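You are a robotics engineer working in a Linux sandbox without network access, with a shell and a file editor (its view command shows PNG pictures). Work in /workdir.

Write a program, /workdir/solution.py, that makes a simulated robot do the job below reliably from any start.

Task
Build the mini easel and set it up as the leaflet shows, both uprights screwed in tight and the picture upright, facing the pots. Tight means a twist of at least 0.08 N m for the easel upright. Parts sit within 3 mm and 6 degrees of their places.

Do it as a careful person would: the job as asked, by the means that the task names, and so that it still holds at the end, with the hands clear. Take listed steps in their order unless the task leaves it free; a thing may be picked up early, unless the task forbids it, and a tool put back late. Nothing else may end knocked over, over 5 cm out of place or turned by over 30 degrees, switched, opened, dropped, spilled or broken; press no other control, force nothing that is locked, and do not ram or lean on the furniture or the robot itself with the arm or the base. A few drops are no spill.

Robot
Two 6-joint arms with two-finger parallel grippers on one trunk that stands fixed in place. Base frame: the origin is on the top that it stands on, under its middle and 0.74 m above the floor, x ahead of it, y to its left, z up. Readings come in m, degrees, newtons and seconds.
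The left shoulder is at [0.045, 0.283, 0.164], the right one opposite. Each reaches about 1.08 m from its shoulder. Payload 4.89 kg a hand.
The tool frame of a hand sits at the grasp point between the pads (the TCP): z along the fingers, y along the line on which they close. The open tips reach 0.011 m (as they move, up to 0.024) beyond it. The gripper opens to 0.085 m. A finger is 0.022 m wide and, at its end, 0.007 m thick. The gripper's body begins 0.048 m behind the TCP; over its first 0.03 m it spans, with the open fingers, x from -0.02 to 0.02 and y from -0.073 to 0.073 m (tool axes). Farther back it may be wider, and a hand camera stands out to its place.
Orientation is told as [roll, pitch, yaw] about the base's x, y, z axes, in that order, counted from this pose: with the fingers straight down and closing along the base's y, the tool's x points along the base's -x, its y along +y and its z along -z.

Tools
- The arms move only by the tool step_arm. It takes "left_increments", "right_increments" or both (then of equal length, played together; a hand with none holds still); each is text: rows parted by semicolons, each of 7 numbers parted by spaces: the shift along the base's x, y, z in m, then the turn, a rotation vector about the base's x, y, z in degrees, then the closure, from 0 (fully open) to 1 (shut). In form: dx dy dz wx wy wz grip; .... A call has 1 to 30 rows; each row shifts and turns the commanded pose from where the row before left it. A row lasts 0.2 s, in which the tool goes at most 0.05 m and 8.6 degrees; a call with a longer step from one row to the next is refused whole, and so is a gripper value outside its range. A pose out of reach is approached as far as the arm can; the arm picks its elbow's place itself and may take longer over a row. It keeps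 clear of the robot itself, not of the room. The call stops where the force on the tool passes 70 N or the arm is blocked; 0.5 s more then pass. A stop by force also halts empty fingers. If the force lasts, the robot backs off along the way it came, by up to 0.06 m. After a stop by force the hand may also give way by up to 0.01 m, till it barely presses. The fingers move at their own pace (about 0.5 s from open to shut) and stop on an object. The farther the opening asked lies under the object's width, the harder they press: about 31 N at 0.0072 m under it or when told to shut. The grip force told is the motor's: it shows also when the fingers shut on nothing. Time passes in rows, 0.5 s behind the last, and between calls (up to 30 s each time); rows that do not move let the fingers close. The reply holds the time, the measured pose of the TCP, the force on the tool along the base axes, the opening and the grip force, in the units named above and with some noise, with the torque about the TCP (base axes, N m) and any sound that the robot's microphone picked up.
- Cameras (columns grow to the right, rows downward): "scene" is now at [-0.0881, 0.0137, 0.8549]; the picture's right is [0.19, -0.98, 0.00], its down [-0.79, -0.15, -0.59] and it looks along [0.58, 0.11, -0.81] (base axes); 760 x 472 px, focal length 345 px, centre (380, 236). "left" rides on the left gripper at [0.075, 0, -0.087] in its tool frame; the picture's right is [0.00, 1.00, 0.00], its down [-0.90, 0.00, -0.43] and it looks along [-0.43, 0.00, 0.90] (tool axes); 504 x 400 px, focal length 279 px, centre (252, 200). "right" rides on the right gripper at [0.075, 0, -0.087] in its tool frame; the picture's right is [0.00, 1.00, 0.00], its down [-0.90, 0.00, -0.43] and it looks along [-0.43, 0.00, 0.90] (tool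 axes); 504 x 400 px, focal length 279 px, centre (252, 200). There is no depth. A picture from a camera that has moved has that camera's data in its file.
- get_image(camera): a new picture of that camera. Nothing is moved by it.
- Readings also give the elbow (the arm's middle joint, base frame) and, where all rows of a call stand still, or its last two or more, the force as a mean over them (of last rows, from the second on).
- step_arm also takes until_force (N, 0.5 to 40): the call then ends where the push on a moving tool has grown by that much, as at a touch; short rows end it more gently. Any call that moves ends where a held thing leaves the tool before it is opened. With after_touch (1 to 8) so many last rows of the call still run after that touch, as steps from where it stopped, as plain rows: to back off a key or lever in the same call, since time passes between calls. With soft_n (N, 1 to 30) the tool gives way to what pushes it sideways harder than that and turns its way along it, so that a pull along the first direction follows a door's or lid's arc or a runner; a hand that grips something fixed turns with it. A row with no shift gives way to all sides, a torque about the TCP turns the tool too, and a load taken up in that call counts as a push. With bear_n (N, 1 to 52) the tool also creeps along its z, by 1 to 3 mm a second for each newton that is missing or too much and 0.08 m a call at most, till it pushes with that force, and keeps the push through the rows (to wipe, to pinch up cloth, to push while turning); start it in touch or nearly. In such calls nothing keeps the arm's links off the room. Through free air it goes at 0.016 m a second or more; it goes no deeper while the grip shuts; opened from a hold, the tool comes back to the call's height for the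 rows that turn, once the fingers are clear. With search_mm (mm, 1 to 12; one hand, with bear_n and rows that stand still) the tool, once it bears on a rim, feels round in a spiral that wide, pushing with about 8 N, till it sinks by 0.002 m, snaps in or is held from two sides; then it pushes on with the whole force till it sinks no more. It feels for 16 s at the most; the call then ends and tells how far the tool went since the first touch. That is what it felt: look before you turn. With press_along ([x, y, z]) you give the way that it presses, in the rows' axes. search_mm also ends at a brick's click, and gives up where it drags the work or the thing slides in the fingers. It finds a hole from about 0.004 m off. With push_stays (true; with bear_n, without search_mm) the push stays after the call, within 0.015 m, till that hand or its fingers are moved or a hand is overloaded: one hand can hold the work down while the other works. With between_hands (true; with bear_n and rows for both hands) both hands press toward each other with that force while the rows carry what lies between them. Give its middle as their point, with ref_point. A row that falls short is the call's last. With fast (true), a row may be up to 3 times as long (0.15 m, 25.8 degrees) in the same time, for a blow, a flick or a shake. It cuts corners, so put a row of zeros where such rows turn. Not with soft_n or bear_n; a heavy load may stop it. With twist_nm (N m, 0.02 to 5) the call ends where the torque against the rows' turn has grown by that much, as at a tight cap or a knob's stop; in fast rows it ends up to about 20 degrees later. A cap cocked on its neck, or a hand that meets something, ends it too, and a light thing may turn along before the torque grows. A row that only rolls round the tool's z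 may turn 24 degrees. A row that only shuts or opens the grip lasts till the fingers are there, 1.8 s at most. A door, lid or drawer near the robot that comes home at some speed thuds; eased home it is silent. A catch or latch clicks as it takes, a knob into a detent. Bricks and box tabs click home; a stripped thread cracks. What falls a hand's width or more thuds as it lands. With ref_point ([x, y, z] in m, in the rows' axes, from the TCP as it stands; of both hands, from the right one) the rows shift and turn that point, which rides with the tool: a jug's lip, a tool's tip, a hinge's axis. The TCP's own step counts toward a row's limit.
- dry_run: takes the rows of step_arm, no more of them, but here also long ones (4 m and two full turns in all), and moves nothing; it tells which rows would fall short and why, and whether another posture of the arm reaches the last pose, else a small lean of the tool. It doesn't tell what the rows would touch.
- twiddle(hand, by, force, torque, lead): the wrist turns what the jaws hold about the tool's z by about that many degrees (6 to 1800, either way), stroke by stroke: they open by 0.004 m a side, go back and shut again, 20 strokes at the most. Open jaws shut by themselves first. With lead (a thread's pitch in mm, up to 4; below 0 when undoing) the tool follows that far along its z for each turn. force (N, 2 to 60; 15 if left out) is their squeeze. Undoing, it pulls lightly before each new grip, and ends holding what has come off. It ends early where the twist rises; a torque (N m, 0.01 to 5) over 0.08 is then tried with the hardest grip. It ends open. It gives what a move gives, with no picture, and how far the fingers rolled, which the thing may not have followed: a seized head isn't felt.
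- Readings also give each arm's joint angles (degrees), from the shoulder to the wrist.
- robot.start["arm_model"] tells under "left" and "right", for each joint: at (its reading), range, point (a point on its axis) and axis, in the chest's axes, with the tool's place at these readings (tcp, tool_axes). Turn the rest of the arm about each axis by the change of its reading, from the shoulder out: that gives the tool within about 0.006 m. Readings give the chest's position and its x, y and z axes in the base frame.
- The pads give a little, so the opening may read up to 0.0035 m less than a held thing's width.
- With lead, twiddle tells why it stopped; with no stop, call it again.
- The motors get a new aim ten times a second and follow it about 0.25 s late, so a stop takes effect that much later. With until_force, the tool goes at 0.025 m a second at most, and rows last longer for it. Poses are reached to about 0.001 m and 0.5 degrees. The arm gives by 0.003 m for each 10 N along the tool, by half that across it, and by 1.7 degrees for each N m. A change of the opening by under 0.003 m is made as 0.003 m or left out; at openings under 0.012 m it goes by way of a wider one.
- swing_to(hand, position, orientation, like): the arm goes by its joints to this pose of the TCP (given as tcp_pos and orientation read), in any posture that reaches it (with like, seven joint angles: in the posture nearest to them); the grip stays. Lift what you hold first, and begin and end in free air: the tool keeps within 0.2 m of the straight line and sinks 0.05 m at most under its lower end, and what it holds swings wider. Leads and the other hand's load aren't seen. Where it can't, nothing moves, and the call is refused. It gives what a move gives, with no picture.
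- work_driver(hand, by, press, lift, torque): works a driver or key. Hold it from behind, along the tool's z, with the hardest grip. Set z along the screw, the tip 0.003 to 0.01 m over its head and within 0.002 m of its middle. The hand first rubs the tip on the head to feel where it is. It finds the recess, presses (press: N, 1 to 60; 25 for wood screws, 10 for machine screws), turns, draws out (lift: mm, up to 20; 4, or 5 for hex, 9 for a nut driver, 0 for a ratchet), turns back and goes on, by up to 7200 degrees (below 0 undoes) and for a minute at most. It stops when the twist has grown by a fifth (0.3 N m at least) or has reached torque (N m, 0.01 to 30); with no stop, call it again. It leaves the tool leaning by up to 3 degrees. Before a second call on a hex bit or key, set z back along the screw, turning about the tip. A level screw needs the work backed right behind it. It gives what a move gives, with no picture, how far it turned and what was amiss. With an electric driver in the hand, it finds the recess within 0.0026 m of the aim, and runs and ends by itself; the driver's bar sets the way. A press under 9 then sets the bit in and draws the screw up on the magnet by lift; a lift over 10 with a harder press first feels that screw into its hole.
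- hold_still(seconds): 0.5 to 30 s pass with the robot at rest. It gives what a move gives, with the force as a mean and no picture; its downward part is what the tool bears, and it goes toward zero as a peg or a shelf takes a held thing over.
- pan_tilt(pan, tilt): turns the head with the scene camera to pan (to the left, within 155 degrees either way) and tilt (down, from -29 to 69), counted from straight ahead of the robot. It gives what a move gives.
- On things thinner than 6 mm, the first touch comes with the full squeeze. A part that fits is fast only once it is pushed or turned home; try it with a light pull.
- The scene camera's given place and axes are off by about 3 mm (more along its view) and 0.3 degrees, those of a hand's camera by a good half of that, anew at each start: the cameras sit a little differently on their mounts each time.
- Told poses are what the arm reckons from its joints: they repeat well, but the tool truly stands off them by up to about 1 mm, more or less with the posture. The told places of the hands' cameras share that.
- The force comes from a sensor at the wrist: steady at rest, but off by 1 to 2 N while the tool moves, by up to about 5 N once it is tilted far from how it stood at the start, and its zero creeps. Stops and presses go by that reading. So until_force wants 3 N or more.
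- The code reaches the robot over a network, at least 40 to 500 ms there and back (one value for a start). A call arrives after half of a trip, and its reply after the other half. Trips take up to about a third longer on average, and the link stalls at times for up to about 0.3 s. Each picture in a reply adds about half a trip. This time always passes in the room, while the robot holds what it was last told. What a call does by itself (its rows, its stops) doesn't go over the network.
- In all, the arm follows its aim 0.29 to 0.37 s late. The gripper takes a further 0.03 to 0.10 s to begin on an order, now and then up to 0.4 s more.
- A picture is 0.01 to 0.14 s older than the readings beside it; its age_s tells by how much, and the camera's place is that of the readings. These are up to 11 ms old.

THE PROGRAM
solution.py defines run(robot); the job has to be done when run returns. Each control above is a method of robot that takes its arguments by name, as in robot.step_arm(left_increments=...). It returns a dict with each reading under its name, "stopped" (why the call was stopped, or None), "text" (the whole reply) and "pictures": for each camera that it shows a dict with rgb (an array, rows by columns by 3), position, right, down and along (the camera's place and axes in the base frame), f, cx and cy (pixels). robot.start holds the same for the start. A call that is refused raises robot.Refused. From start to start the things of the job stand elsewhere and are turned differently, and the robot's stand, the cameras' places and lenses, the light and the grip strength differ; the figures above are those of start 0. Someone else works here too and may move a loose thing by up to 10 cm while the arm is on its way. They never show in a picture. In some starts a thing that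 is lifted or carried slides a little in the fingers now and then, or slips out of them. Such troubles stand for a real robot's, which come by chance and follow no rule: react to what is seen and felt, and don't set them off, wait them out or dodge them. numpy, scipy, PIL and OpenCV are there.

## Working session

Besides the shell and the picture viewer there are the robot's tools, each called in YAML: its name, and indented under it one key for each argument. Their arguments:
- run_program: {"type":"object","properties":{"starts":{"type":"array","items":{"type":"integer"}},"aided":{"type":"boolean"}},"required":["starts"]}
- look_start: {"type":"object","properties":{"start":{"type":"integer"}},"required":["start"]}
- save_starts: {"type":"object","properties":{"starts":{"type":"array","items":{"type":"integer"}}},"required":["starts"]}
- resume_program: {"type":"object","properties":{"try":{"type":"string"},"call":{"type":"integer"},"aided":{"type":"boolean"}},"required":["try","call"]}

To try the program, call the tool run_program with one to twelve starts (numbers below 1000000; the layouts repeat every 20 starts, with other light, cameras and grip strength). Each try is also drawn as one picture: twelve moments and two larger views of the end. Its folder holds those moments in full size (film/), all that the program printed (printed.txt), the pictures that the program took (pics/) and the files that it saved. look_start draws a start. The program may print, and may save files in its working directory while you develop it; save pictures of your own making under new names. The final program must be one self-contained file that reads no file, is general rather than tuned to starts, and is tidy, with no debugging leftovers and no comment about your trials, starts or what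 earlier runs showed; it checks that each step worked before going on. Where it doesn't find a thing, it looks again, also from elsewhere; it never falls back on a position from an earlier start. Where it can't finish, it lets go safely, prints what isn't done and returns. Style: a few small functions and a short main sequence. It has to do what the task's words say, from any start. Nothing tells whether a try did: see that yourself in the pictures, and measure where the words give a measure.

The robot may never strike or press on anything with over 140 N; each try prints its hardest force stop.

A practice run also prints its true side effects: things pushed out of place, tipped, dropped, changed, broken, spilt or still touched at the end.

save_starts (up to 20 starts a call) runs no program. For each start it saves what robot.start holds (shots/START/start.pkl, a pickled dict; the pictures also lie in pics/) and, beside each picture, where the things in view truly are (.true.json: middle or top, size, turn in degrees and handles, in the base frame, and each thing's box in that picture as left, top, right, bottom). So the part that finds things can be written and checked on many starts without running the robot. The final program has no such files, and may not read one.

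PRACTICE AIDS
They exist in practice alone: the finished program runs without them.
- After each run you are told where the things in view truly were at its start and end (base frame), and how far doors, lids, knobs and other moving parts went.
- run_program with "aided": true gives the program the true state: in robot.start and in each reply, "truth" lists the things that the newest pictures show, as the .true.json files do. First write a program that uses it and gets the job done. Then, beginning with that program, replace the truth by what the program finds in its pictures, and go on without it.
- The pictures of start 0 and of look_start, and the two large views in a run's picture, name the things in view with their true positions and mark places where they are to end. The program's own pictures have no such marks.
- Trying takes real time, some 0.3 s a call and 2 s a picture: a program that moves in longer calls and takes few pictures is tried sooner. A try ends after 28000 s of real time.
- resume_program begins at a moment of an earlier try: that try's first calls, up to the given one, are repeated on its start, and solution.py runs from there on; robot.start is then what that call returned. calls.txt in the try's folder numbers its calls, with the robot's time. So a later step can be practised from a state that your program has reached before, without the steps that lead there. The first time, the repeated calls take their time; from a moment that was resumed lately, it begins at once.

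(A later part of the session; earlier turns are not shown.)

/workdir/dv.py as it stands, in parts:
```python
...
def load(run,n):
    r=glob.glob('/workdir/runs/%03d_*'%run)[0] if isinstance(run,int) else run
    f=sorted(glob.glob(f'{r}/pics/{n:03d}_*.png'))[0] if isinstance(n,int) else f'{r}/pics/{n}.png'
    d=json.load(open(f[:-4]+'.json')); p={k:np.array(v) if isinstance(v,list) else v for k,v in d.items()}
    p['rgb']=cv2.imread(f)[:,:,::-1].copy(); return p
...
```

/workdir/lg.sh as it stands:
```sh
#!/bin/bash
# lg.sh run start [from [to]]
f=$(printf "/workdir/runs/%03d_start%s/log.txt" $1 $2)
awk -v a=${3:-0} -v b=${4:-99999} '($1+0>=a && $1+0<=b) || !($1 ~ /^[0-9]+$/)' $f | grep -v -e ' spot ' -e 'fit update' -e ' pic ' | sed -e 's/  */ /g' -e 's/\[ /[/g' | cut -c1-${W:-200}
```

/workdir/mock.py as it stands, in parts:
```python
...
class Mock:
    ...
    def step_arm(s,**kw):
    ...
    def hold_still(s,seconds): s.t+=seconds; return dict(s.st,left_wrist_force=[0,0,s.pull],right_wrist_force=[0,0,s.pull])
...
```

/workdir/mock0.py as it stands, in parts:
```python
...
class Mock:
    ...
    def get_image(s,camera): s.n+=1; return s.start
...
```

```bash
cd /workdir && W=330 ./lg.sh 16 0 50 66 | grep -v 'hold r'; W=330 ./lg.sh 16 0 | grep -e twid -e TROUBLE -e measure_easel; grep -h -o 'commanded pose[^|]*' runs/*/log.txt runs/*/printed.txt | cut -c1-200 | sort | uniq -c | sort -rn | head; ls old runs/00*/ | head -80
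```

```text
 50 117.9 step r park<aim 15 [541.1 -330.3 379.2] [0. 12.2 0. ] F [1.2 1.1 0. ] op 39.3 
 51 122.5 step l aim<screw_in 19 [572.6 113.5 295.8] [0.1 0.2 103.8] F [0.5 0.1 1. ] op 15.8 
 52 122.5 fit measure_hold upright 1 ['052_left'] 0.87 0.00 (572.6 110.2 80.5) y-151.0 l0.7 moved [0.9 -3. -1. -0.5 -0.2 0. ] err [-0.3 -1.5 1. ] 
 52 122.5 fit measure_hold upright 1 ['052_left'] 0.87 0.00 (572.8 109.8 80.2) y-151.0 l0.8 moved [0.1 -0.3 -0.3 -0.1 -0. 0. ] err [-0.2 -1.6 0.7] 
 52 122.5 fit measure_easel base ['052_left'] 1.00 0.99 (506.8 68.1 -0.4) y-1.0 l0.0 moved [-0.6 -0.3 0. 0. 0. -0.2] err [-1.2 0.1 -0.4] 
 52 122.5 fit measure_easel base ['052_left'] 1.00 0.99 (506.8 68.1 -0.4) y-1.0 l0.0 moved [0. 0. 0. 0. 0. 0.] err [-1.2 0.1 -0.4] 
 53 124.9 step l aim<screw_in 6 [452.1 114.9 263.3] [-0.2 -0.7 104.2] F [0.9 -0.1 0.3] op 15.8 
 54 124.9 fit measure_hold upright 1 ['054_left'] 0.78 0.00 (452.0 116.8 47.6) y-150.6 l0.6 moved [-0.6 2. -0.1 0.5 0.1 0. ] err [-0.9 -0.3 0.1] 
 54 124.9 fit measure_hold upright 1 ['054_left'] 0.80 0.00 (451.9 116.9 47.4) y-150.6 l0.6 moved [-0.1 0.1 -0.1 -0. 0. 0. ] err [-0.9 -0.2 -0.1] 
 54 124.9 fit measure_easel base ['052_left', '054_left'] 0.98 0.97 (506.8 68.1 -0.3) y-1.0 l0.0 moved [-0. 0. 0.1 0. -0. 0. ] err [-1.2 0.1 -0.3] 
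 54 124.9 fit measure_easel base ['052_left', '054_left'] 0.98 0.97 (506.8 68.1 -0.3) y-1.0 l0.0 moved [0. 0. 0. 0. -0. -0.] err [-1.2 0.1 -0.3] 
 55 126.8 step l line<settle<aim<screw_in 3 [452.6 114.2 256.2] [-0.1 -0.2 103.7] F [0.7 0.2 0.6] op 15.8 
 56 127.7 step l line<settle<aim<screw_in 1 [452.6 114.2 256.3] [-0.1 -0.2 103.7] F [0.3 0.3 0.6] op 15.8 
 57 128.6 step l line<settle<screw_in 1 [452.5 114. 254.2] [-0.1 -0.2 103.7] F [0.2 0.6 0.3] op 15.8 
 58 129.6 step l line<settle<screw_in 1 [452.6 114. 253. ] [-0.1 -0.2 103.7] F [0.3 0.5 0.6] op 15.8 
 59 130.5 step l line<settle<screw_in 1 [452.6 114.1 254. ] [-0.2 -0.2 103.7] F [0.3 0.5 0.4] op 15.8 
 60 131.7 hold l start_thread<screw_in 1 {'seconds': 0.5} [452.6 114.1 253.9] [-0.1 -0.2 103.7] F [-0.1 0.6 0.1] op 15.8 
 61 133.9 step l line<start_thread<screw_in 11 {'until_force': 4} [452.8 114.1 248.7] [-0.6 0.3 104.2] F [0.1 0. 1.3] op 15.8 stopped in row 8 (left hand): the force on the tool changed by as much as was asked; the commanded pose now lies on the row's line, as far along as the tool got
 62 140.8 step l start_thread<screw_in 30 {'bear_n': 4} [455.5 110.5 248.6] [-0.5 0.2 -136.1] F [0.9 0.9 2.7] op 15.8 
 63 142.3 step l line<start_thread<screw_in 4 [454.5 110.3 250.3] [-0.5 0.1 -136.2] F [0.1 0.2 -0.1] op 15.8 
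 64 143.5 hold l start_thread<screw_in 1 {'seconds': 0.5} [454.5 110.3 250.4] [-0.5 0.2 -136.2] F [0.2 0.5 0.2] op 15.8 
 65 144.8 step l line<start_thread<screw_in 3 [455.7 110.6 253.6] [-0.5 0.2 -135.6] F [0.3 0.3 -0.2] op 15.8 
 66 151.6 step l start_thread<screw_in 30 [452.6 113.7 253.5] [-0.1 -0.4 81.3] F [-0.1 0.2 0.2] op 15.8 
 52 122.5 fit measure_easel base ['052_left'] 1.00 0.99 (506.8 68.1 -0.4) y-1.0 l0.0 moved [-0.6 -0.3 0. 0. 0. -0.2] err [-1.2 0.1 -0.4] 
 52 122.5 fit measure_easel base ['052_left'] 1.00 0.99 (506.8 68.1 -0.4) y-1.0 l0.0 moved [0. 0. 0. 0. 0. 0.] err [-1.2 0.1 -0.4] 
 54 124.9 fit measure_easel base ['052_left', '054_left'] 0.98 0.97 (506.8 68.1 -0.3) y-1.0 l0.0 moved [-0. 0. 0.1 0. -0. 0. ] err [-1.2 0.1 -0.3] 
 54 124.9 fit measure_easel base ['052_left', '054_left'] 0.98 0.97 (506.8 68.1 -0.3) y-1.0 l0.0 moved [0. 0. 0. 0. -0. -0.] err [-1.2 0.1 -0.3] 
134 310.9 TROUBLE the thread of the upright 1 does not catch
140 322.2 fit measure_easel base ['140_left'] 0.97 0.98 (520.9 102.0 0.0) y35.9 l0.0 moved [1.2 0.2 0. 0. -0. -0. ] err [-0.1 -0. 0. ] 
140 322.2 fit measure_easel base ['140_left'] 0.97 0.98 (520.9 102.0 0.0) y35.9 l0.0 moved [0. -0. 0. 0. -0. -0.] err [-0.1 -0. 0. ] 
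142 324.6 fit measure_easel base ['140_left', '142_left'] 0.96 0.97 (520.5 101.6 0.0) y35.9 l0.0 moved [-0.4 -0.3 0. 0. -0. 0. ] err [-0.5 -0.4 0. ] 
142 324.6 fit measure_easel base ['140_left', '142_left'] 0.96 0.97 (520.5 101.6 0.1) y35.9 l0.0 moved [-0. -0. 0. 0. -0. -0.] err [-0.5 -0.4 0.1] 
166 389.7 twid l screw_in<<module> 1 {'by': 1080, 'lead': 1.25, 'torque': 0.12} [450.2 106. 251.7] [0.7 0.9 5.5] F [0. 0.6 0.9] op 0.0 fingers rolled: 30.0 | strokes: 1 | stopped: the grip shut on nothing
167 391.9 twid l screw_in<<module> 1 {'by': 1080, 'lead': 1.25, 'torque': 0.12} [450.2 106. 251.7] [0.7 0.9 5.5] F [0.4 0.6 0.8] op 0.0 fingers rolled: 0.0 | strokes: 0 | stopped: the jaws are shut, and hold nothing
168 394.2 twid l screw_in<<module> 1 {'by': 1080, 'lead': 1.25, 'torque': 0.12} [450.2 106. 251.7] [0.7 0.9 5.5] F [0.5 0.5 0.6] op 0.0 fingers rolled: 0.0 | strokes: 0 | stopped: the jaws are shut, and hold nothing
169 396.2 TROUBLE the upright 1 does not get tight
239 502.3 TROUBLE the upright 1 is nowhere to be seen
309 605.4 TROUBLE the upright 1 is nowhere to be seen
379 707.4 TROUBLE the upright 1 is nowhere to be seen
     43 commanded pose now lies on the row's line, as far along as the tool got
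     11 commanded pose is now the measured one
old:
src1
x_collect.py
x_room.py

runs/002_start1/:
pics

runs/003_start1/:
calls.txt
film
film.png
pics
printed.txt
solution.py

runs/004_start12/:
calls.txt
film
film.png
pics
printed.txt
solution.py

runs/005_start4/:
calls.txt
film
film.png
pics
printed.txt
solution.py

runs/006_start4/:
calls.txt
film
film.png
pics
printed.txt
solution.py

runs/007_start4/:
calls.txt
film
film.png
pics
printed.txt
solution.py

runs/008_start4/:
calls.txt
film
film.png
pics
printed.txt
solution.py

runs/009_start4/:
calls.txt
film
film.png
pics
printed.txt
solution.py
```

View /workdir/runs/016_start4/film.png

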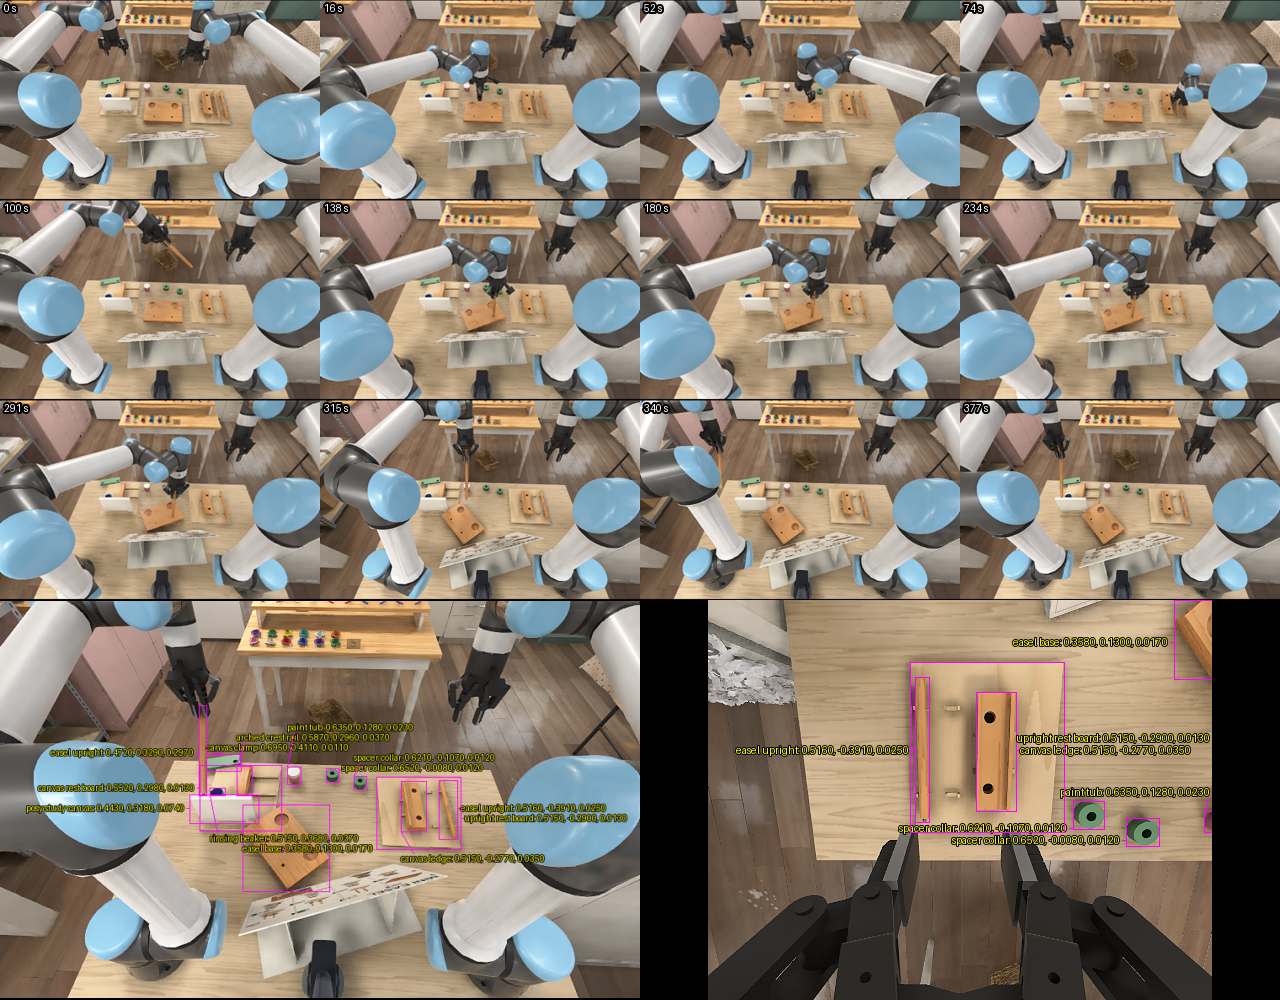

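```bash
cd /workdir && python3 - <<'E'
import pickle
s=pickle.load(open('shots/0/start.pkl','rb'))
m=s['arm_model']['left']
print(m.keys() if isinstance(m,dict) else type(m))
for j in m['joints']: print(j)
E
for r in runs/00[5-9]_* runs/01[0-2]_*; do echo "== $r"; grep -c . $r/printed.txt; grep -n -i -e twid -e base -e rolled $r/printed.txt | cut -c1-220 | head -8; done
```

```text
dict_keys(['at', 'range', 'point', 'axis', 'slides', 'tcp', 'tool_axes'])
== runs/005_start4
32
== runs/006_start4
14
== runs/007_start4
21
5:      fingers rolled: 360.0 | strokes: 3
8:      fingers rolled: 360.0 | strokes: 3
11:      fingers rolled: 360.0 | strokes: 3
14:      fingers rolled: 305.0 | strokes: 4 | stopped: the twist at the wrist rose to the torque asked for
17:      fingers rolled: 0.0 | strokes: 2 | stopped: the twist at the wrist rose to the torque asked for
20:      fingers rolled: 0.0 | strokes: 2 | stopped: the twist at the wrist rose to the torque asked for
== runs/008_start4
45
45:[('easel base', [0.443, 0.006, 0.013], 90.0), ('easel upright', [0.515, -0.391, 0.025], 90.0), ('easel upright', [0.397, -0.049, 0.134], 47.0), ('mini easel leaflet', [0.213, -0.017, 0.133], 96.0)]
== runs/009_start4
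9
7:      fingers rolled: 1080.0 | strokes: 7
8:dict_keys(['stopped', 'text', 'time', 'left_tcp_pos', 'left_orientation', 'left_wrist_force', 'left_mean force', 'left_moment', 'left_opening', 'left_gripper_force', 'left_joint angles', 'left_elbow', 'right_tcp_pos', 
9:[{'name': 'easel base', 'centre': [0.571, 0.267, 0.109], 'size': [0.24, 0.15, 0.026], 'yaw': -57.0, 'tilt': 24, 'foot_top_z': [0.044, 0.175]}, {'name': 'easel upright', 'centre': [0.584, 0.25, 0.249], 'size': [0.016, 0
== runs/010_start4
15
3:[('easel base', [0.442, 0.006, 0.013], 90.0), ('easel upright', [0.398, 0.061, 0.136], 15.0), ('easel upright', [0.397, -0.049, 0.134], 15.0), ('mini easel leaflet', [0.213, -0.017, 0.133], 96.0)]
15:[('easel base', [0.442, 0.006, 0.013], 90.0), ('easel upright', [0.397, 0.061, 0.134], -160.0), ('easel upright', [0.397, -0.049, 0.134], 15.0)]
== runs/011_start4
35
13:   TRUTH [('easel base', [0.442, 0.006, 0.013], 90.0, 0), ('spacer collar', [0.652, -0.008, 0.012], -45.0, 0), ('spacer collar', [0.397, -0.049, 0.038], 179.0, 0)]
20:   TRUTH [('easel base', [0.442, 0.006, 0.013], 90.0, 0), ('spacer collar', [0.397, 0.061, 0.038], -45.0, 0), ('spacer collar', [0.397, -0.049, 0.038], 179.0, 0)]
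29:   TRUTH [('easel base', [0.442, 0.006, 0.013], 90.0, 0), ('canvas ledge', [0.406, 0.005, 0.235], 90.0, 0)]
31:   TRUTH [('easel base', [0.442, 0.006, 0.013], 90.0, 0), ('canvas ledge', [0.405, 0.006, 0.075], 90.0, 0)]
35:   TRUTH [('easel base', [0.442, 0.006, 0.013], 90.0, 0), ('canvas ledge', [0.406, 0.006, 0.066], 90.0, 0)]
== runs/012_start4
50
8:   TRUTH [('easel base', [0.442, 0.006, 0.013], 90.0, 0), ('posy study canvas', [0.417, 0.007, 0.137], 90.0, 0)]
9:   TRUTH [('easel base', [0.442, 0.006, 0.013], 90.0, 0), ('posy study canvas', [0.416, 0.007, 0.137], 90.0, 0)]
17:   TRUTH [('easel base', [0.442, 0.006, 0.013], 90.0, 0), ('canvas clamp', [0.41, 0.004, 0.248], 90.0, 2)]
18:   TRUTH [('easel base', [0.442, 0.006, 0.013], 90.0, 0), ('canvas clamp', [0.408, 0.007, 0.236], 90.0, 13)]
26:   TRUTH [('easel base', [0.442, 0.006, 0.013], 90.0, 0), ('arched crest rail', [0.396, 0.018, 0.264], -90.0, 0)]
33:   TRUTH [('easel base', [0.442, 0.006, 0.013], 90.0, 0), ('arched crest rail', [0.396, 0.018, 0.264], -90.0, 0)]
41:   TRUTH [('easel base', [0.442, 0.006, 0.013], 90.0, 0), ('rinsing beaker', [0.474, -0.058, 0.054], 30.0, 1)]
42:   TRUTH [('easel base', [0.439, -0.073, 0.018], 81.0, 2), ('rinsing beaker', [0.475, -0.068, 0.059], 44.0, 2)]Traceback (most recent call last):
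  File "<stdin>", line 5, in <module>
KeyError: 'joints'
```

```bash
cd /workdir && python3 - <<'E'
import pickle
s=pickle.load(open('shots/0/start.pkl','rb'))
m=s['arm_model']['left']
print(m['range'],m['at'])
E
cat runs/007_start4/printed.txt | cut -c1-260; cat runs/009_start4/printed.txt | cut -c1-420;  cat runs/012_start4/printed.txt | cut -c1-200; cat runs/006_start4/printed.txt | cut -c1-220
```

```text
[[-170.0, 170.0], [-95.0, 112.0], [0.0, 0.0], [2.0, 164.0], [-66.0, 273.0], [-170.0, 170.0], [-175.0, 175.0]] [6.22, -17.12, 0.0, 117.2, 100.0, 90.08, 6.1]
start left t 44.5 p [ 0.3984 -0.0489  0.2425] cmd [ 0.3984 -0.0489  0.2425] o [-0.3, -0.1, 0.2] F [-0.6 -2.3  0.9] M [-0.01, -0.05, 0.0] open 0.0161 22.2
bear left t 51.5 p [ 0.3983 -0.0488  0.2425] cmd [ 0.3983 -0.0488  0.2425] o [-0.3, -0.1, 0.2] F [-0.7 -3.8  3. ] M [0.02, -0.03, 0.0] open 0.0156 21.2
[{'name': 'easel upright', 'centre': [0.515, -0.391, 0.025], 'size': [0.016, 0.016, 0.229], 'yaw': 90.0, 'tilt': 90, 'foot_top_z': [0.016, 0.034]}, {'name': 'easel upright', 'centre': [0.399, -0.049, 0.139], 'size': [0.016, 0.016, 0.229], 'yaw': 8.0, 'tilt': 0
tw left t 72.0 p [ 0.399  -0.0492  0.2409] cmd [ 0.399  -0.0492  0.2409] o [0.0, -0.1, -179.8] F [-0.3 -0.3  0.2] M [0.04, -0.04, 0.02] open 0.0248 0.1
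      fingers rolled: 360.0 | strokes: 3
[{'name': 'easel upright', 'centre': [0.515, -0.391, 0.025], 'size': [0.016, 0.016, 0.229], 'yaw': 90.0, 'tilt': 90, 'foot_top_z': [0.016, 0.034]}, {'name': 'easel upright', 'centre': [0.399, -0.049, 0.137], 'size': [0.016, 0.016, 0.229], 'yaw': 8.0, 'tilt': 0
tw left t 101.0 p [ 0.3988 -0.0489  0.2393] cmd [ 0.3988 -0.0489  0.2393] o [0.1, -0.4, -179.7] F [0.2 0.2 0.1] M [-0.04, 0.05, 0.03] open 0.0248 0.0
      fingers rolled: 360.0 | strokes: 3
[{'name': 'easel upright', 'centre': [0.515, -0.391, 0.025], 'size': [0.016, 0.016, 0.229], 'yaw': 90.0, 'tilt': 90, 'foot_top_z': [0.016, 0.034]}, {'name': 'easel upright', 'centre': [0.398, -0.049, 0.136], 'size': [0.016, 0.016, 0.229], 'yaw': 9.0, 'tilt': 0
tw left t 129.1 p [ 0.3978 -0.0487  0.2374] cmd [ 0.3978 -0.0487  0.2374] o [-0.1, -0.4, -179.5] F [-0.2 -0.3  0.6] M [0.05, -0.02, 0.02] open 0.0248 0.1
      fingers rolled: 360.0 | strokes: 3
[{'name': 'easel upright', 'centre': [0.515, -0.391, 0.025], 'size': [0.016, 0.016, 0.229], 'yaw': 90.0, 'tilt': 90, 'foot_top_z': [0.016, 0.034]}, {'name': 'easel upright', 'centre': [0.398, -0.048, 0.135], 'size': [0.016, 0.016, 0.229], 'yaw': 9.0, 'tilt': 0
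tw left t 164.6 p [ 0.3976 -0.0489  0.2357] cmd [ 0.3976 -0.0489  0.2357] o [-0.3, 0.1, -118.1] F [ 0.1 -0.6  0.3] M [0.07, 0.02, 0.02] open 0.0248 0.1
      fingers rolled: 305.0 | strokes: 4 | stopped: the twist at the wrist rose to the torque asked for
[{'name': 'easel upright', 'centre': [0.515, -0.391, 0.025], 'size': [0.016, 0.016, 0.229], 'yaw': 90.0, 'tilt': 90, 'foot_top_z': [0.016, 0.034]}, {'name': 'easel upright', 'centre': [0.397, -0.049, 0.134], 'size': [0.016, 0.016, 0.229], 'yaw': 14.0, 'tilt': 
tw left t 177.4 p [ 0.3973 -0.049   0.2358] cmd [ 0.3973 -0.049   0.2358] o [0.0, 0.1, -132.6] F [ 0.3 -0.4 -0.2] M [0.05, 0.03, 0.01] open 0.0248 0.1
      fingers rolled: 0.0 | strokes: 2 | stopped: the twist at the wrist rose to the torque asked for
[{'name': 'easel upright', 'centre': [0.515, -0.391, 0.025], 'size': [0.016, 0.016, 0.229], 'yaw': 90.0, 'tilt': 90, 'foot_top_z': [0.016, 0.034]}, {'name': 'easel upright', 'centre': [0.397, -0.049, 0.134], 'size': [0.016, 0.016, 0.229], 'yaw': 12.0, 'tilt': 
tw left t 189.3 p [ 0.3973 -0.0489  0.2359] cmd [ 0.3973 -0.0489  0.2359] o [0.0, 0.1, -136.4] F [ 0.2 -0.4  0.2] M [0.05, 0.05, 0.0] open 0.0248 0.2
      fingers rolled: 0.0 | strokes: 2 | stopped: the twist at the wrist rose to the torque asked for
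[{'name': 'easel upright', 'centre': [0.515, -0.391, 0.025], 'size': [0.016, 0.016, 0.229], 'yaw': 90.0, 'tilt': 90, 'foot_top_z': [0.016, 0.034]}, {'name': 'easel upright', 'centre': [0.397, -0.049, 0.134], 'size': [0.016, 0.016, 0.229], 'yaw': 8.0, 'tilt': 0
over left t 204.6 p [0.3971 0.0602 0.25  ] cmd [0.3978 0.061  0.25  ] o [-0.1, 0.0, 0.1] F [ 0.4 -0.6  0.3] M [0.09, 0.06, 0.04] open 0.0156 22.4
STOPPED stopped in row 1 (left hand): the force on the tool changed by as much as was asked; the commanded pose now lies on the row's line, as far along as the tool got
touch left t 205.9 p [0.398  0.0598 0.2467] cmd [0.398  0.0598 0.2467] o [-0.2, -0.1, 0.1] F [ 0.3 -0.6  1.6] M [0.03, -0.08, 0.02] open 0.0156 22.0
      stopped in row 1 (left hand): the force on the tool changed by as much as was asked; the commanded pose now lies on the row's line, as far along as the tool got
bear left t 207.7 p [0.3981 0.0601 0.2466] cmd [0.3981 0.0601 0.2466] o [-0.2, 0.0, 0.1] F [-0.1 -1.1  3.2] M [0.08, -0.03, 0.02] open 0.0156 21.6
tw left t 269.8 p [0.3971 0.0607 0.2424] cmd [0.3971 0.0607 0.2424] o [0.1, -0.6, -179.1] F [ 0.7 -0.6  0.1] M [0.07, 0.11, 0.01] open 0.0248 0.0
      fingers rolled: 1080.0 | strokes: 7
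dict_keys(['stopped', 'text', 'time', 'left_tcp_pos', 'left_orientation', 'left_wrist_force', 'left_mean force', 'left_moment', 'left_opening', 'left_gripper_force', 'left_joint angles', 'left_elbow', 'right_tcp_pos', 'right_orientation', 'right_wrist_force', 'right_mean force', 'right_moment', 'right_opening', 'right_gripper_force', 'right_joint angles', 'right_elbow', 'chest position', 'chest axes', 'head pan, tilt
[{'name': 'easel base', 'centre': [0.571, 0.267, 0.109], 'size': [0.24, 0.15, 0.026], 'yaw': -57.0, 'tilt': 24, 'foot_top_z': [0.044, 0.175]}, {'name': 'easel upright', 'centre': [0.584, 0.25, 0.249], 'size': [0.016, 0.016, 0.229], 'yaw': -170.0, 'tilt': 24, 'foot_top_z': [0.141, 0.358]}, {'name': 'easel upright', 'centre': [0.527, 0.339, 0.22], 'size': [0.016, 0.016, 0.229], 'yaw': -127.0, 'tilt': 24, 'foot_top_z': 
at posy left t 406.6 p [0.4452 0.2943 0.1369] cmd [0.444 0.294 0.136] o [-0.1, 0.0, 92.2] F [ 0.5 -0.4  0.7] M [0.05, 0.05, 0.03] open 0.0396 0.1
closed left t 408.0 p [0.4451 0.2943 0.1369] cmd [0.444 0.294 0.136] o [-0.1, 0.0, 92.2] F [ 0.1 -0.5  0.9] M [0.08, 0.05, 0.01] open 0.0173 21.7
   TRUTH [('posy study canvas', [0.444, 0.294, 0.134], 92.0, 0)]
   TRUTH [('posy study canvas', [0.417, 0.007, 0.152], 90.0, 0)]
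STOPPED stopped in row 1 (left hand): the force on the tool changed by as much as was asked; the commanded pose now lies on the row's line, as far along as the tool got
seat left t 417.5 p [0.4169 0.0066 0.1997] cmd [0.4169 0.0066 0.1997] o [-0.2, 0.2, 89.9] F [ 0.5 -0.4  1.1] M [0.06, 0.05, 0.01] open 0.0168 22.2
      stopped in row 1 (left hand): the force on the tool changed by as much as was asked; the commanded pose now lies on the row's line, as far along as the tool got
   TRUTH [('easel base', [0.442, 0.006, 0.013], 90.0, 0), ('posy study canvas', [0.417, 0.007, 0.137], 90.0, 0)]
   TRUTH [('easel base', [0.442, 0.006, 0.013], 90.0, 0), ('posy study canvas', [0.416, 0.007, 0.137], 90.0, 0)]
at clamp left t 432.2 p [0.6956 0.4121 0.0243] cmd [0.695 0.411 0.024] o [0.1, -0.3, 105.0] F [ 0.  -0.2 -0.1] M [0.03, 0.02, 0.02] open 0.0757 0.0
closed left t 434.4 p [0.6959 0.4121 0.0294] cmd [0.695 0.411 0.024] o [0.5, 0.0, 104.9] F [-1.9 -0.9 10.8] M [0.0, 0.38, 0.01] open 0.0513 22.1
   TRUTH [('canvas clamp', [0.696, 0.409, 0.065], 105.0, 1)]
   TRUTH [('canvas clamp', [0.409, 0.003, 0.256], 90.0, 2)]
STOPPED stopped in row 1 (left hand): the force on the tool changed by as much as was asked; the commanded pose now lies on the row's line, as far along as the tool got
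seat left t 445.1 p [0.4098 0.0069 0.266 ] cmd [0.4098 0.0069 0.266 ] o [0.3, 0.0, 90.1] F [ 0.2 -0.7 -0.5] M [0.11, 0.03, 0.01] open 0.0513 21.7
      stopped in row 1 (left hand): the force on the tool changed by as much as was asked; the commanded pose now lies on the row's line, as far along as the tool got
   TRUTH [('easel base', [0.442, 0.006, 0.013], 90.0, 0), ('canvas clamp', [0.41, 0.004, 0.248], 90.0, 2)]
   TRUTH [('easel base', [0.442, 0.006, 0.013], 90.0, 0), ('canvas clamp', [0.408, 0.007, 0.236], 90.0, 13)]
at crest left t 457.1 p [0.5863 0.2953 0.0475] cmd [0.587 0.296 0.048] o [0.0, 0.0, 2.0] F [ 0.2 -0.6  0.4] M [0.08, 0.03, 0.03] open 0.0504 0.1
closed left t 458.6 p [0.5863 0.2948 0.0476] cmd [0.587 0.296 0.048] o [0.1, -0.1, 2.0] F [ 0.1 -1.   0.4] M [0.09, 0.0, 0.01] open 0.0281 21.9
   TRUTH [('arched crest rail', [0.599, 0.296, 0.097], -178.0, 0)]
   TRUTH [('arched crest rail', [0.396, 0.018, 0.27], -90.0, 0)]
STOPPED stopped in row 1 (left hand): the force on the tool changed by as much as was asked; the commanded pose now lies on the row's line, as far along as the tool got
seat left t 469.3 p [0.3961 0.0052 0.2748] cmd [0.3961 0.0052 0.2748] o [-0.2, -0.1, 89.9] F [ 0.4 -0.3  1.2] M [0.03, 0.09, 0.02] open 0.0281 21.8
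      stopped in row 1 (left hand): the force on the tool changed by as much as was asked; the commanded pose now lies on the row's line, as far along as the tool got
   TRUTH [('easel base', [0.442, 0.006, 0.013], 90.0, 0), ('arched crest rail', [0.396, 0.018, 0.264], -90.0, 0)]
STOPPED stopped in row 1 (left hand): the force on the tool changed by as much as was asked; the commanded pose now lies on the row's line, as far along as the tool got
push left t 471.0 p [0.3962 0.0052 0.2746] cmd [0.3962 0.0052 0.2746] o [-0.2, -0.1, 89.9] F [ 0.2 -0.3  0.5] M [0.03, 0.06, 0.02] open 0.0281 21.8
      stopped in row 1 (left hand): the force on the tool changed by as much as was asked; the commanded pose now lies on the row's line, as far along as the tool got
   TRUTH [('arched crest rail', [0.396, 0.018, 0.264], -90.0, 0)]
push left t 472.3 p [0.3965 0.0049 0.2727] cmd [0.3962 0.0052 0.2646] o [-0.4, 0.0, 90.0] F [-1.5 -1.1 17. ] M [0.19, 0.06, 0.06] open 0.0281 21.7
   TRUTH [('arched crest rail', [0.396, 0.018, 0.264], -90.0, 0)]
   TRUTH [('easel base', [0.442, 0.006, 0.013], 90.0, 0), ('arched crest rail', [0.396, 0.018, 0.264], -90.0, 0)]
at beaker left t 485.2 p [0.5157 0.3675 0.0619] cmd [0.515 0.368 0.062] o [0.2, 0.0, -10.0] F [ 0.2 -0.9 -0.1] M [0.14, 0.03, 0.01] open 0.0651 0.0
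closed left t 487.4 p [0.5156 0.3677 0.0617] cmd [0.515 0.368 0.062] o [0.2, -0.1, -10.0] F [ 0.2 -0.9  0.1] M [0.13, 0.02, 0.02] open 0.0416 22.2
   TRUTH [('rinsing beaker', [0.527, 0.366, 0.097], -118.0, 1)]
   TRUTH [('rinsing beaker', [0.474, -0.058, 0.059], 30.0, 1)]
STOPPED stopped in row 1 (left hand): the force on the tool changed by as much as was asked; the commanded pose now lies on the row's line, as far along as the tool got
seat left t 500.6 p [ 0.4829 -0.0663  0.0785] cmd [ 0.4829 -0.0663  0.0785] o [0.4, 0.1, 138.4] F [ 0.2 -1.   1.2] M [0.11, -0.01, 0.0] open 0.0416 21.4
      stopped in row 1 (left hand): the force on the tool changed by as much as was asked; the commanded pose now lies on the row's line, as far along as the tool got
   TRUTH [('easel base', [0.442, 0.006, 0.013], 90.0, 0), ('rinsing beaker', [0.474, -0.058, 0.054], 30.0, 1)]
   TRUTH [('easel base', [0.439, -0.073, 0.018], 81.0, 2), ('rinsing beaker', [0.475, -0.068, 0.059], 44.0, 2)]
at tub left t 514.8 p [0.6364 0.1285 0.0472] cmd [0.635 0.128 0.046] o [-0.3, -0.1, -0.1] F [ 0.  -0.4  0.4] M [0.05, -0.01, 0.03] open 0.0651 0.1
closed left t 516.8 p [0.6365 0.1286 0.0473] cmd [0.635 0.128 0.046] o [-0.3, -0.2, -0.1] F [ 0.1 -0.6 -0.1] M [0.09, 0.01, 0.01] open 0.0453 21.3
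   TRUTH [('paint tub', [0.635, 0.129, 0.083], 67.0, 0)]
   TRUTH [('paint tub', [0.483, 0.08, 0.054], -153.0, 0)]
seat left t 530.1 p [0.4824 0.0816 0.0484] cmd [0.482 0.081 0.047] o [-0.2, -0.2, 139.9] F [ 0.1 -0.9 -0.6] M [0.13, 0.02, 0.03] open 0.0453 22.0
   TRUTH [('easel base', [0.439, -0.073, 0.018], 81.0, 2), ('paint tub', [0.483, 0.081, 0.024], -153.0, 0)]
   TRUTH [('easel base', [0.439, -0.073, 0.018], 81.0, 2), ('paint tub', [0.483, 0.081, 0.023], -153.0, 0)]
   TRUTH [('easel base', [0.439, -0.073, 0.018], 81.0, 2), ('spacer collar', [0.403, -0.011, 0.04], -54.0, 2), ('spacer collar', [0.385, -0.119, 0.043], 170.0, 2), ('canvas ledge', [0.402, -0.065, 0.0
above right t 2.5 p [ 0.5155 -0.3417  0.1254] cmd [ 0.516 -0.343  0.125] o [-0.1, 0.1, 0.0] F [ 0.8 -0.2 -0.9] M [0.02, 0.12, 0.0] open 0.0851 0.0
still right t 4.0 p [ 0.5157 -0.3416  0.1254] cmd [ 0.516 -0.343  0.125] o [-0.2, 0.0, 0.0] F [ 0.6 -0.2 -0.8] M [0.04, 0.09, 0.01] open 0.0851 0.2
down right t 7.0 p [ 0.5162 -0.3426  0.0374] cmd [ 0.516 -0.343  0.037] o [-0.2, 0.1, 0.0] F [-0.1 -0.5  0. ] M [0.07, -0.01, -0.01] open 0.0363 0.1
closed right t 8.4 p [ 0.5161 -0.3429  0.0372] cmd [ 0.516 -0.343  0.037] o [-0.3, 0.1, 0.0] F [ 0.1 -1.7  0.3] M [-0.02, 0.01, -0.01] open 0.0156 21.8
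up right t 10.4 p [ 0.5162 -0.3426  0.1755] cmd [ 0.516 -0.343  0.175] o [-0.2, 0.1, 0.0] F [ 0.   0.3 -0.9] M [-0.06, 0.0, -0.01] open 0.0156 21.8
offer right t 16.1 p [ 0.5804 -0.0879  0.259 ] cmd [ 0.58   -0.0885  0.2585] o [-0.2, 45.2, -90.2] F [ 0.8 -1.8 -1.4] M [0.32, 0.11, 0.05] open 0.0156 22.0
around left t 23.7 p [ 0.5798 -0.0053  0.3233] cmd [ 0.58   -0.0061  0.3239] o [-45.1, 0.1, 0.0] F [0.5 1.5 0.7] M [-0.08, 0.05, -0.01] open 0.04 0.1
closed left t 27.3 p [ 0.5798 -0.0052  0.3235] cmd [ 0.58   -0.0061  0.3239] o [-45.2, 0.1, 0.0] F [0.5 1.5 1.2] M [-0.18, 0.06, 0.0] open 0.0161 21.8
 right t 27.3 p [ 0.5804 -0.0879  0.2588] cmd [ 0.58   -0.0885  0.2585] o [-0.2, 45.1, -90.2] F [ 0.9 -1.9 -2.6] M [0.35, 0.1, -0.01] open 0.0156 22.1
handed left t 31.7 p [ 0.5798 -0.0053  0.3232] cmd [ 0.58   -0.0061  0.3239] o [-45.1, 0.1, 0.0] F [0.3 1.3 0.2] M [-0.08, 0.02, 0.01] open 0.0161 21.7
over left t 41.1 p [ 0.3989 -0.0483  0.2496] cmd [ 0.399 -0.049  0.25 ] o [-0.3, -0.1, 0.2] F [-0.4 -0.2  0.3] M [0.02, -0.03, 0.02] open 0.0161 22.3
STOPPED stopped in row 1 (left hand): the force on the tool changed by as much as was asked; the commanded pose now lies on the row's line, as far along as the tool got
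touch left t 42.9 p [ 0.3984 -0.049   0.2421] cmd [ 0.3984 -0.049   0.2421] o [-0.3, -0.2, 0.2] F [-0.1 -2.2  1. ] M [-0.04, -0.04, 0.0] open 0.0161 21.9
      stopped in row 1 (left hand): the force on the tool changed by as much as was asked; the commanded pose now lies on the row's line, as far along as the tool got
```

```bash
cd /workdir && cp solution.py view/sol_dbg.py && cat > solution.py <<'E'
import numpy as np
np.set_printoptions(precision=2,suppress=True,linewidth=200)
def run(robot):
    def show(tag,r,h):
        print(tag,1000*np.array(r[h+'_tcp_pos']),np.array(r[h+'_orientation']),'F',np.array(r[h+'_wrist_force']),'M',np.array(r[h+'_moment']),'J',np.array(r[h+'_joint angles'])[[0,1,3,4,5,6]])
    def truth():
        t=robot.get_image(camera='left').get('truth') or []
        print('   ',[(u['name'][6:],u['centre'],u['yaw'],u['tilt']) for u in t if 'easel' in u['name'] and abs(u['centre'][1])<0.15 and 'leaf' not in u['name']])
    print(list(robot.start['pictures']) if 'pictures' in robot.start else 'no pics')
    show('s',robot.start,'left'); truth()
    for i in range(10):
        r=robot.step_arm(left_increments='0 0 0.001 0 0 0 1; 0 0 0 0 0 0 1; 0 0 0 0 0 0 1; 0 0 0 0 0 0 1'); show('up%d'%i,r,'left')
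        if i%3==0: truth()
    print(r['text'])
    g=1-39.6/85
    for i in range(12):
        r=robot.step_arm(right_increments='0 0 0 0.1 0 0 %f'%g); show('rx',r,'right')
    for i in range(8):
        r=robot.step_arm(right_increments='0 0 0 -0.1 0 0 %f'%g); show('-rx',r,'right')
    for i in range(10):
        r=robot.step_arm(right_increments='0.0003 0 0 0 0 0 %f'%g); show('x',r,'right')
    for i in range(8):
        r=robot.step_arm(right_increments='-0.0003 0 0 0 0 0 %f'%g); show('-x',r,'right')
    for i in range(8):
        r=robot.step_arm(right_increments='0 0 -0.001 0 0 0 %f'%g); show('-z',r,'right')
    for i in range(3):
        r=robot.hold_still(seconds=1); show('hold',r,'right')
E
```

```text
(no output)
```

resume_program:
  try: "016_start13"
  call: 63
  aided: true

```text
start 13: the program ran to its end; ended at 223 s after 64 calls; force stops 0; side effects: te upright1 is still touched; picture: runs/017_start13/film.png
truly, at the start (base frame, m): easel base middle [0.452, 0.034, 0.013], turned -99.0 degrees; spacer collar middle [0.621, 0.019, 0.012], turned 158.0 degrees; spacer collar middle [0.386, -0.208, 0.021], turned 76.0 degrees; canvas ledge middle [0.523, -0.283, 0.035], turned -169.0 degrees; posy study canvas middle [0.383, 0.313, 0.074], turned 94.0 degrees; canvas clamp middle [0.516, 0.505, 0.009], turned -77.0 degrees; arched crest rail middle [0.526, 0.32, 0.037], turned -176.0 degrees; rinsing beaker middle [0.447, 0.385, 0.037], turned -89.0 degrees; paint tub middle [0.592, 0.096, 0.023], turned -120.0 degrees; easel upright middle [0.546, -0.395, 0.025], turned 101.0 degrees; easel upright middle [0.537, -0.348, 0.025], turned 101.0 degrees; upright rest board middle [0.526, -0.296, 0.013], turned 101.0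 degrees; canvas rest board middle [0.491, 0.321, 0.013], turned 94.0 degrees
truly, at the end (base frame, m): easel base middle [0.459, 0.04, 0.018], turned -99.0 degrees; spacer collar middle [0.621, 0.019, 0.012], turned 158.0 degrees; spacer collar middle [0.386, -0.208, 0.021], turned 76.0 degrees; canvas ledge middle [0.524, -0.283, 0.035], turned -169.0 degrees; posy study canvas middle [0.383, 0.313, 0.074], turned 94.0 degrees; canvas clamp middle [0.516, 0.505, 0.009], turned -77.0 degrees; arched crest rail middle [0.526, 0.32, 0.037], turned -176.0 degrees; rinsing beaker middle [0.447, 0.385, 0.037], turned -89.0 degrees; paint tub middle [0.592, 0.096, 0.023], turned -120.0 degrees; easel upright middle [0.546, -0.395, 0.025], turned 101.0 degrees; easel upright middle [0.507, 0.084, 0.146], turned -120.0 degrees; canvas rest board middle [0.491, 0.321, 0.013], turned 94.0 degrees; mini easel leaflet middle [0.206, 0.002, 0.133], turned 90.0 degrees; upright rest board middle [0.526, -0.296, 0.013], turned 101.0 degrees
77.7 70.8 90.8 -4.4]
x [ 543.7 -329.9  378.8] [ 0.2 12.  -0.4] F [-0.4 -0.3  0.4] M [ 0.02 -0.08 -0.01] J [-4.8  5.1 77.7 70.8 90.8 -4.4]
x [ 544.6 -329.5  378.7] [ 0.2 12.1 -0.4] F [-0.3 -1.   0.4] M [ 0.11 -0.07 -0.03] J [-4.8  5.3 77.6 70.8 90.8 -4.4]
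-x [ 544.6 -329.5  378.7] [ 0.2 12.  -0.4] F [ 0.1 -0.6  0.2] M [ 0.07 -0.01 -0.01] J [-4.8  5.3 77.6 70.8 90.8 -4.4]
-x [ 543.6 -329.6  378.6] [ 0.2 12.  -0.4] F [ 0.4 -0.3  0.4] M [ 0.03  0.03 -0.01] J [-4.8  5.1 77.7 70.8 90.8 -4.4]
-x [ 543.6 -329.6  378.6] [ 0.2 12.1 -0.4] F [ 0.6 -0.5  0.1] M [ 0.05  0.07 -0.02] J [-4.8  5.1 77.7 70.8 90.8 -4.4]
-x [ 543.6 -329.6  378.6] [ 0.2 12.  -0.4] F [ 0.4 -0.6  0.2] M [ 0.06  0.02 -0.02] J [-4.8  5.1 77.7 70.8 90.8 -4.4]
-x [ 542.8 -329.6  379.3] [ 0.2 12.  -0.4] F [-0.3 -0.5  0.3] M [ 0.05 -0.06 -0.01] J [-4.8  5.  77.7 70.7 90.8 -4.4]
-x [ 542.9 -329.5  379.1] [ 0.2 12.1 -0.4] F [-0.1 -0.3  0.1] M [ 0.03 -0.03 -0.01] J [-4.8  5.  77.7 70.8 90.8 -4.4]
-x [ 541.9 -329.6  379. ] [ 0.2 12.  -0.4] F [ 0.2 -0.4  0. ] M [ 0.03  0.02 -0.01] J [-4.9  4.9 77.9 70.8 90.8 -4.4]
-x [ 542.  -329.6  379. ] [ 0.2 12.1 -0.4] F [ 0.2 -0.2 -0.1] M [ 0.01  0.01 -0.01] J [-4.9  4.9 77.9 70.8 90.8 -4.4]
-z [ 542.1 -329.8  377.8] [ 0.2 12.1 -0.4] F [-0.3  0.2 -0.2] M [-0.05 -0.06  0.01] J [-4.9  4.9 78.1 70.9 90.8 -4.4]
-z [ 542.1 -329.7  376.8] [ 0.2 12.1 -0.4] F [-0.1 -0.4  0.5] M [ 0.04 -0.02 -0.02] J [-4.9  4.9 78.2 71.1 90.8 -4.4]
-z [ 542.1 -329.9  375.9] [ 0.2 12.1 -0.4] F [ 0.2 -0.3  0. ] M [ 0.03  0.02 -0.01] J [-4.9  4.9 78.4 71.3 90.8 -4.4]
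-z [ 542.2 -329.7  374.5] [ 0.2 12.1 -0.4] F [ 0.3  0.2 -0.1] M [-0.05  0.03  0.  ] J [-4.9  4.9 78.6 71.4 90.8 -4.4]
-z [ 542.1 -329.7  373.6] [ 0.2 12.1 -0.4] F [ 0.6 -0.1  0.1] M [0.   0.06 0.  ] J [-4.9  4.8 78.7 71.5 90.8 -4.4]
-z [ 542.  -329.7  372.7] [ 0.2 12.1 -0.4] F [ 0.3 -0.5  0.1] M [ 0.05  0.04 -0.01] J [-4.9  4.8 78.9 71.7 90.8 -4.4]
-z [ 542.2 -329.7  371.9] [ 0.2 12.1 -0.4] F [ 0.7 -0.9  0.1] M [ 0.12  0.09 -0.03] J [-4.9  4.8 79.1 71.8 90.8 -4.4]
-z [ 542.2 -329.8  370.9] [ 0.2 12.1 -0.4] F [ 0.3 -1.1 -0.2] M [ 0.14  0.03 -0.05] J [-4.9  4.8 79.2 72.  90.8 -4.4]
hold [ 542.1 -329.8  370.8] [ 0.2 12.1 -0.4] F [ 0.1 -1.   0. ] M [ 0.14  0.   -0.04] J [-4.9  4.8 79.2 72.  90.8 -4.4]
hold [ 542.1 -329.8  370.8] [ 0.2 12.1 -0.4] F [ 0.3 -0.8 -0.4] M [ 0.09  0.03 -0.03] J [-4.9  4.8 79.2 72.  90.8 -4.4]
hold [ 542.1 -329.8  370.9] [ 0.2 12.1 -0.4] F [ 0.1 -1.1 -0.1] M [ 0.14  0.   -0.04] J [-4.9  4.8 79.2 72.  90.8 -4.4]
```

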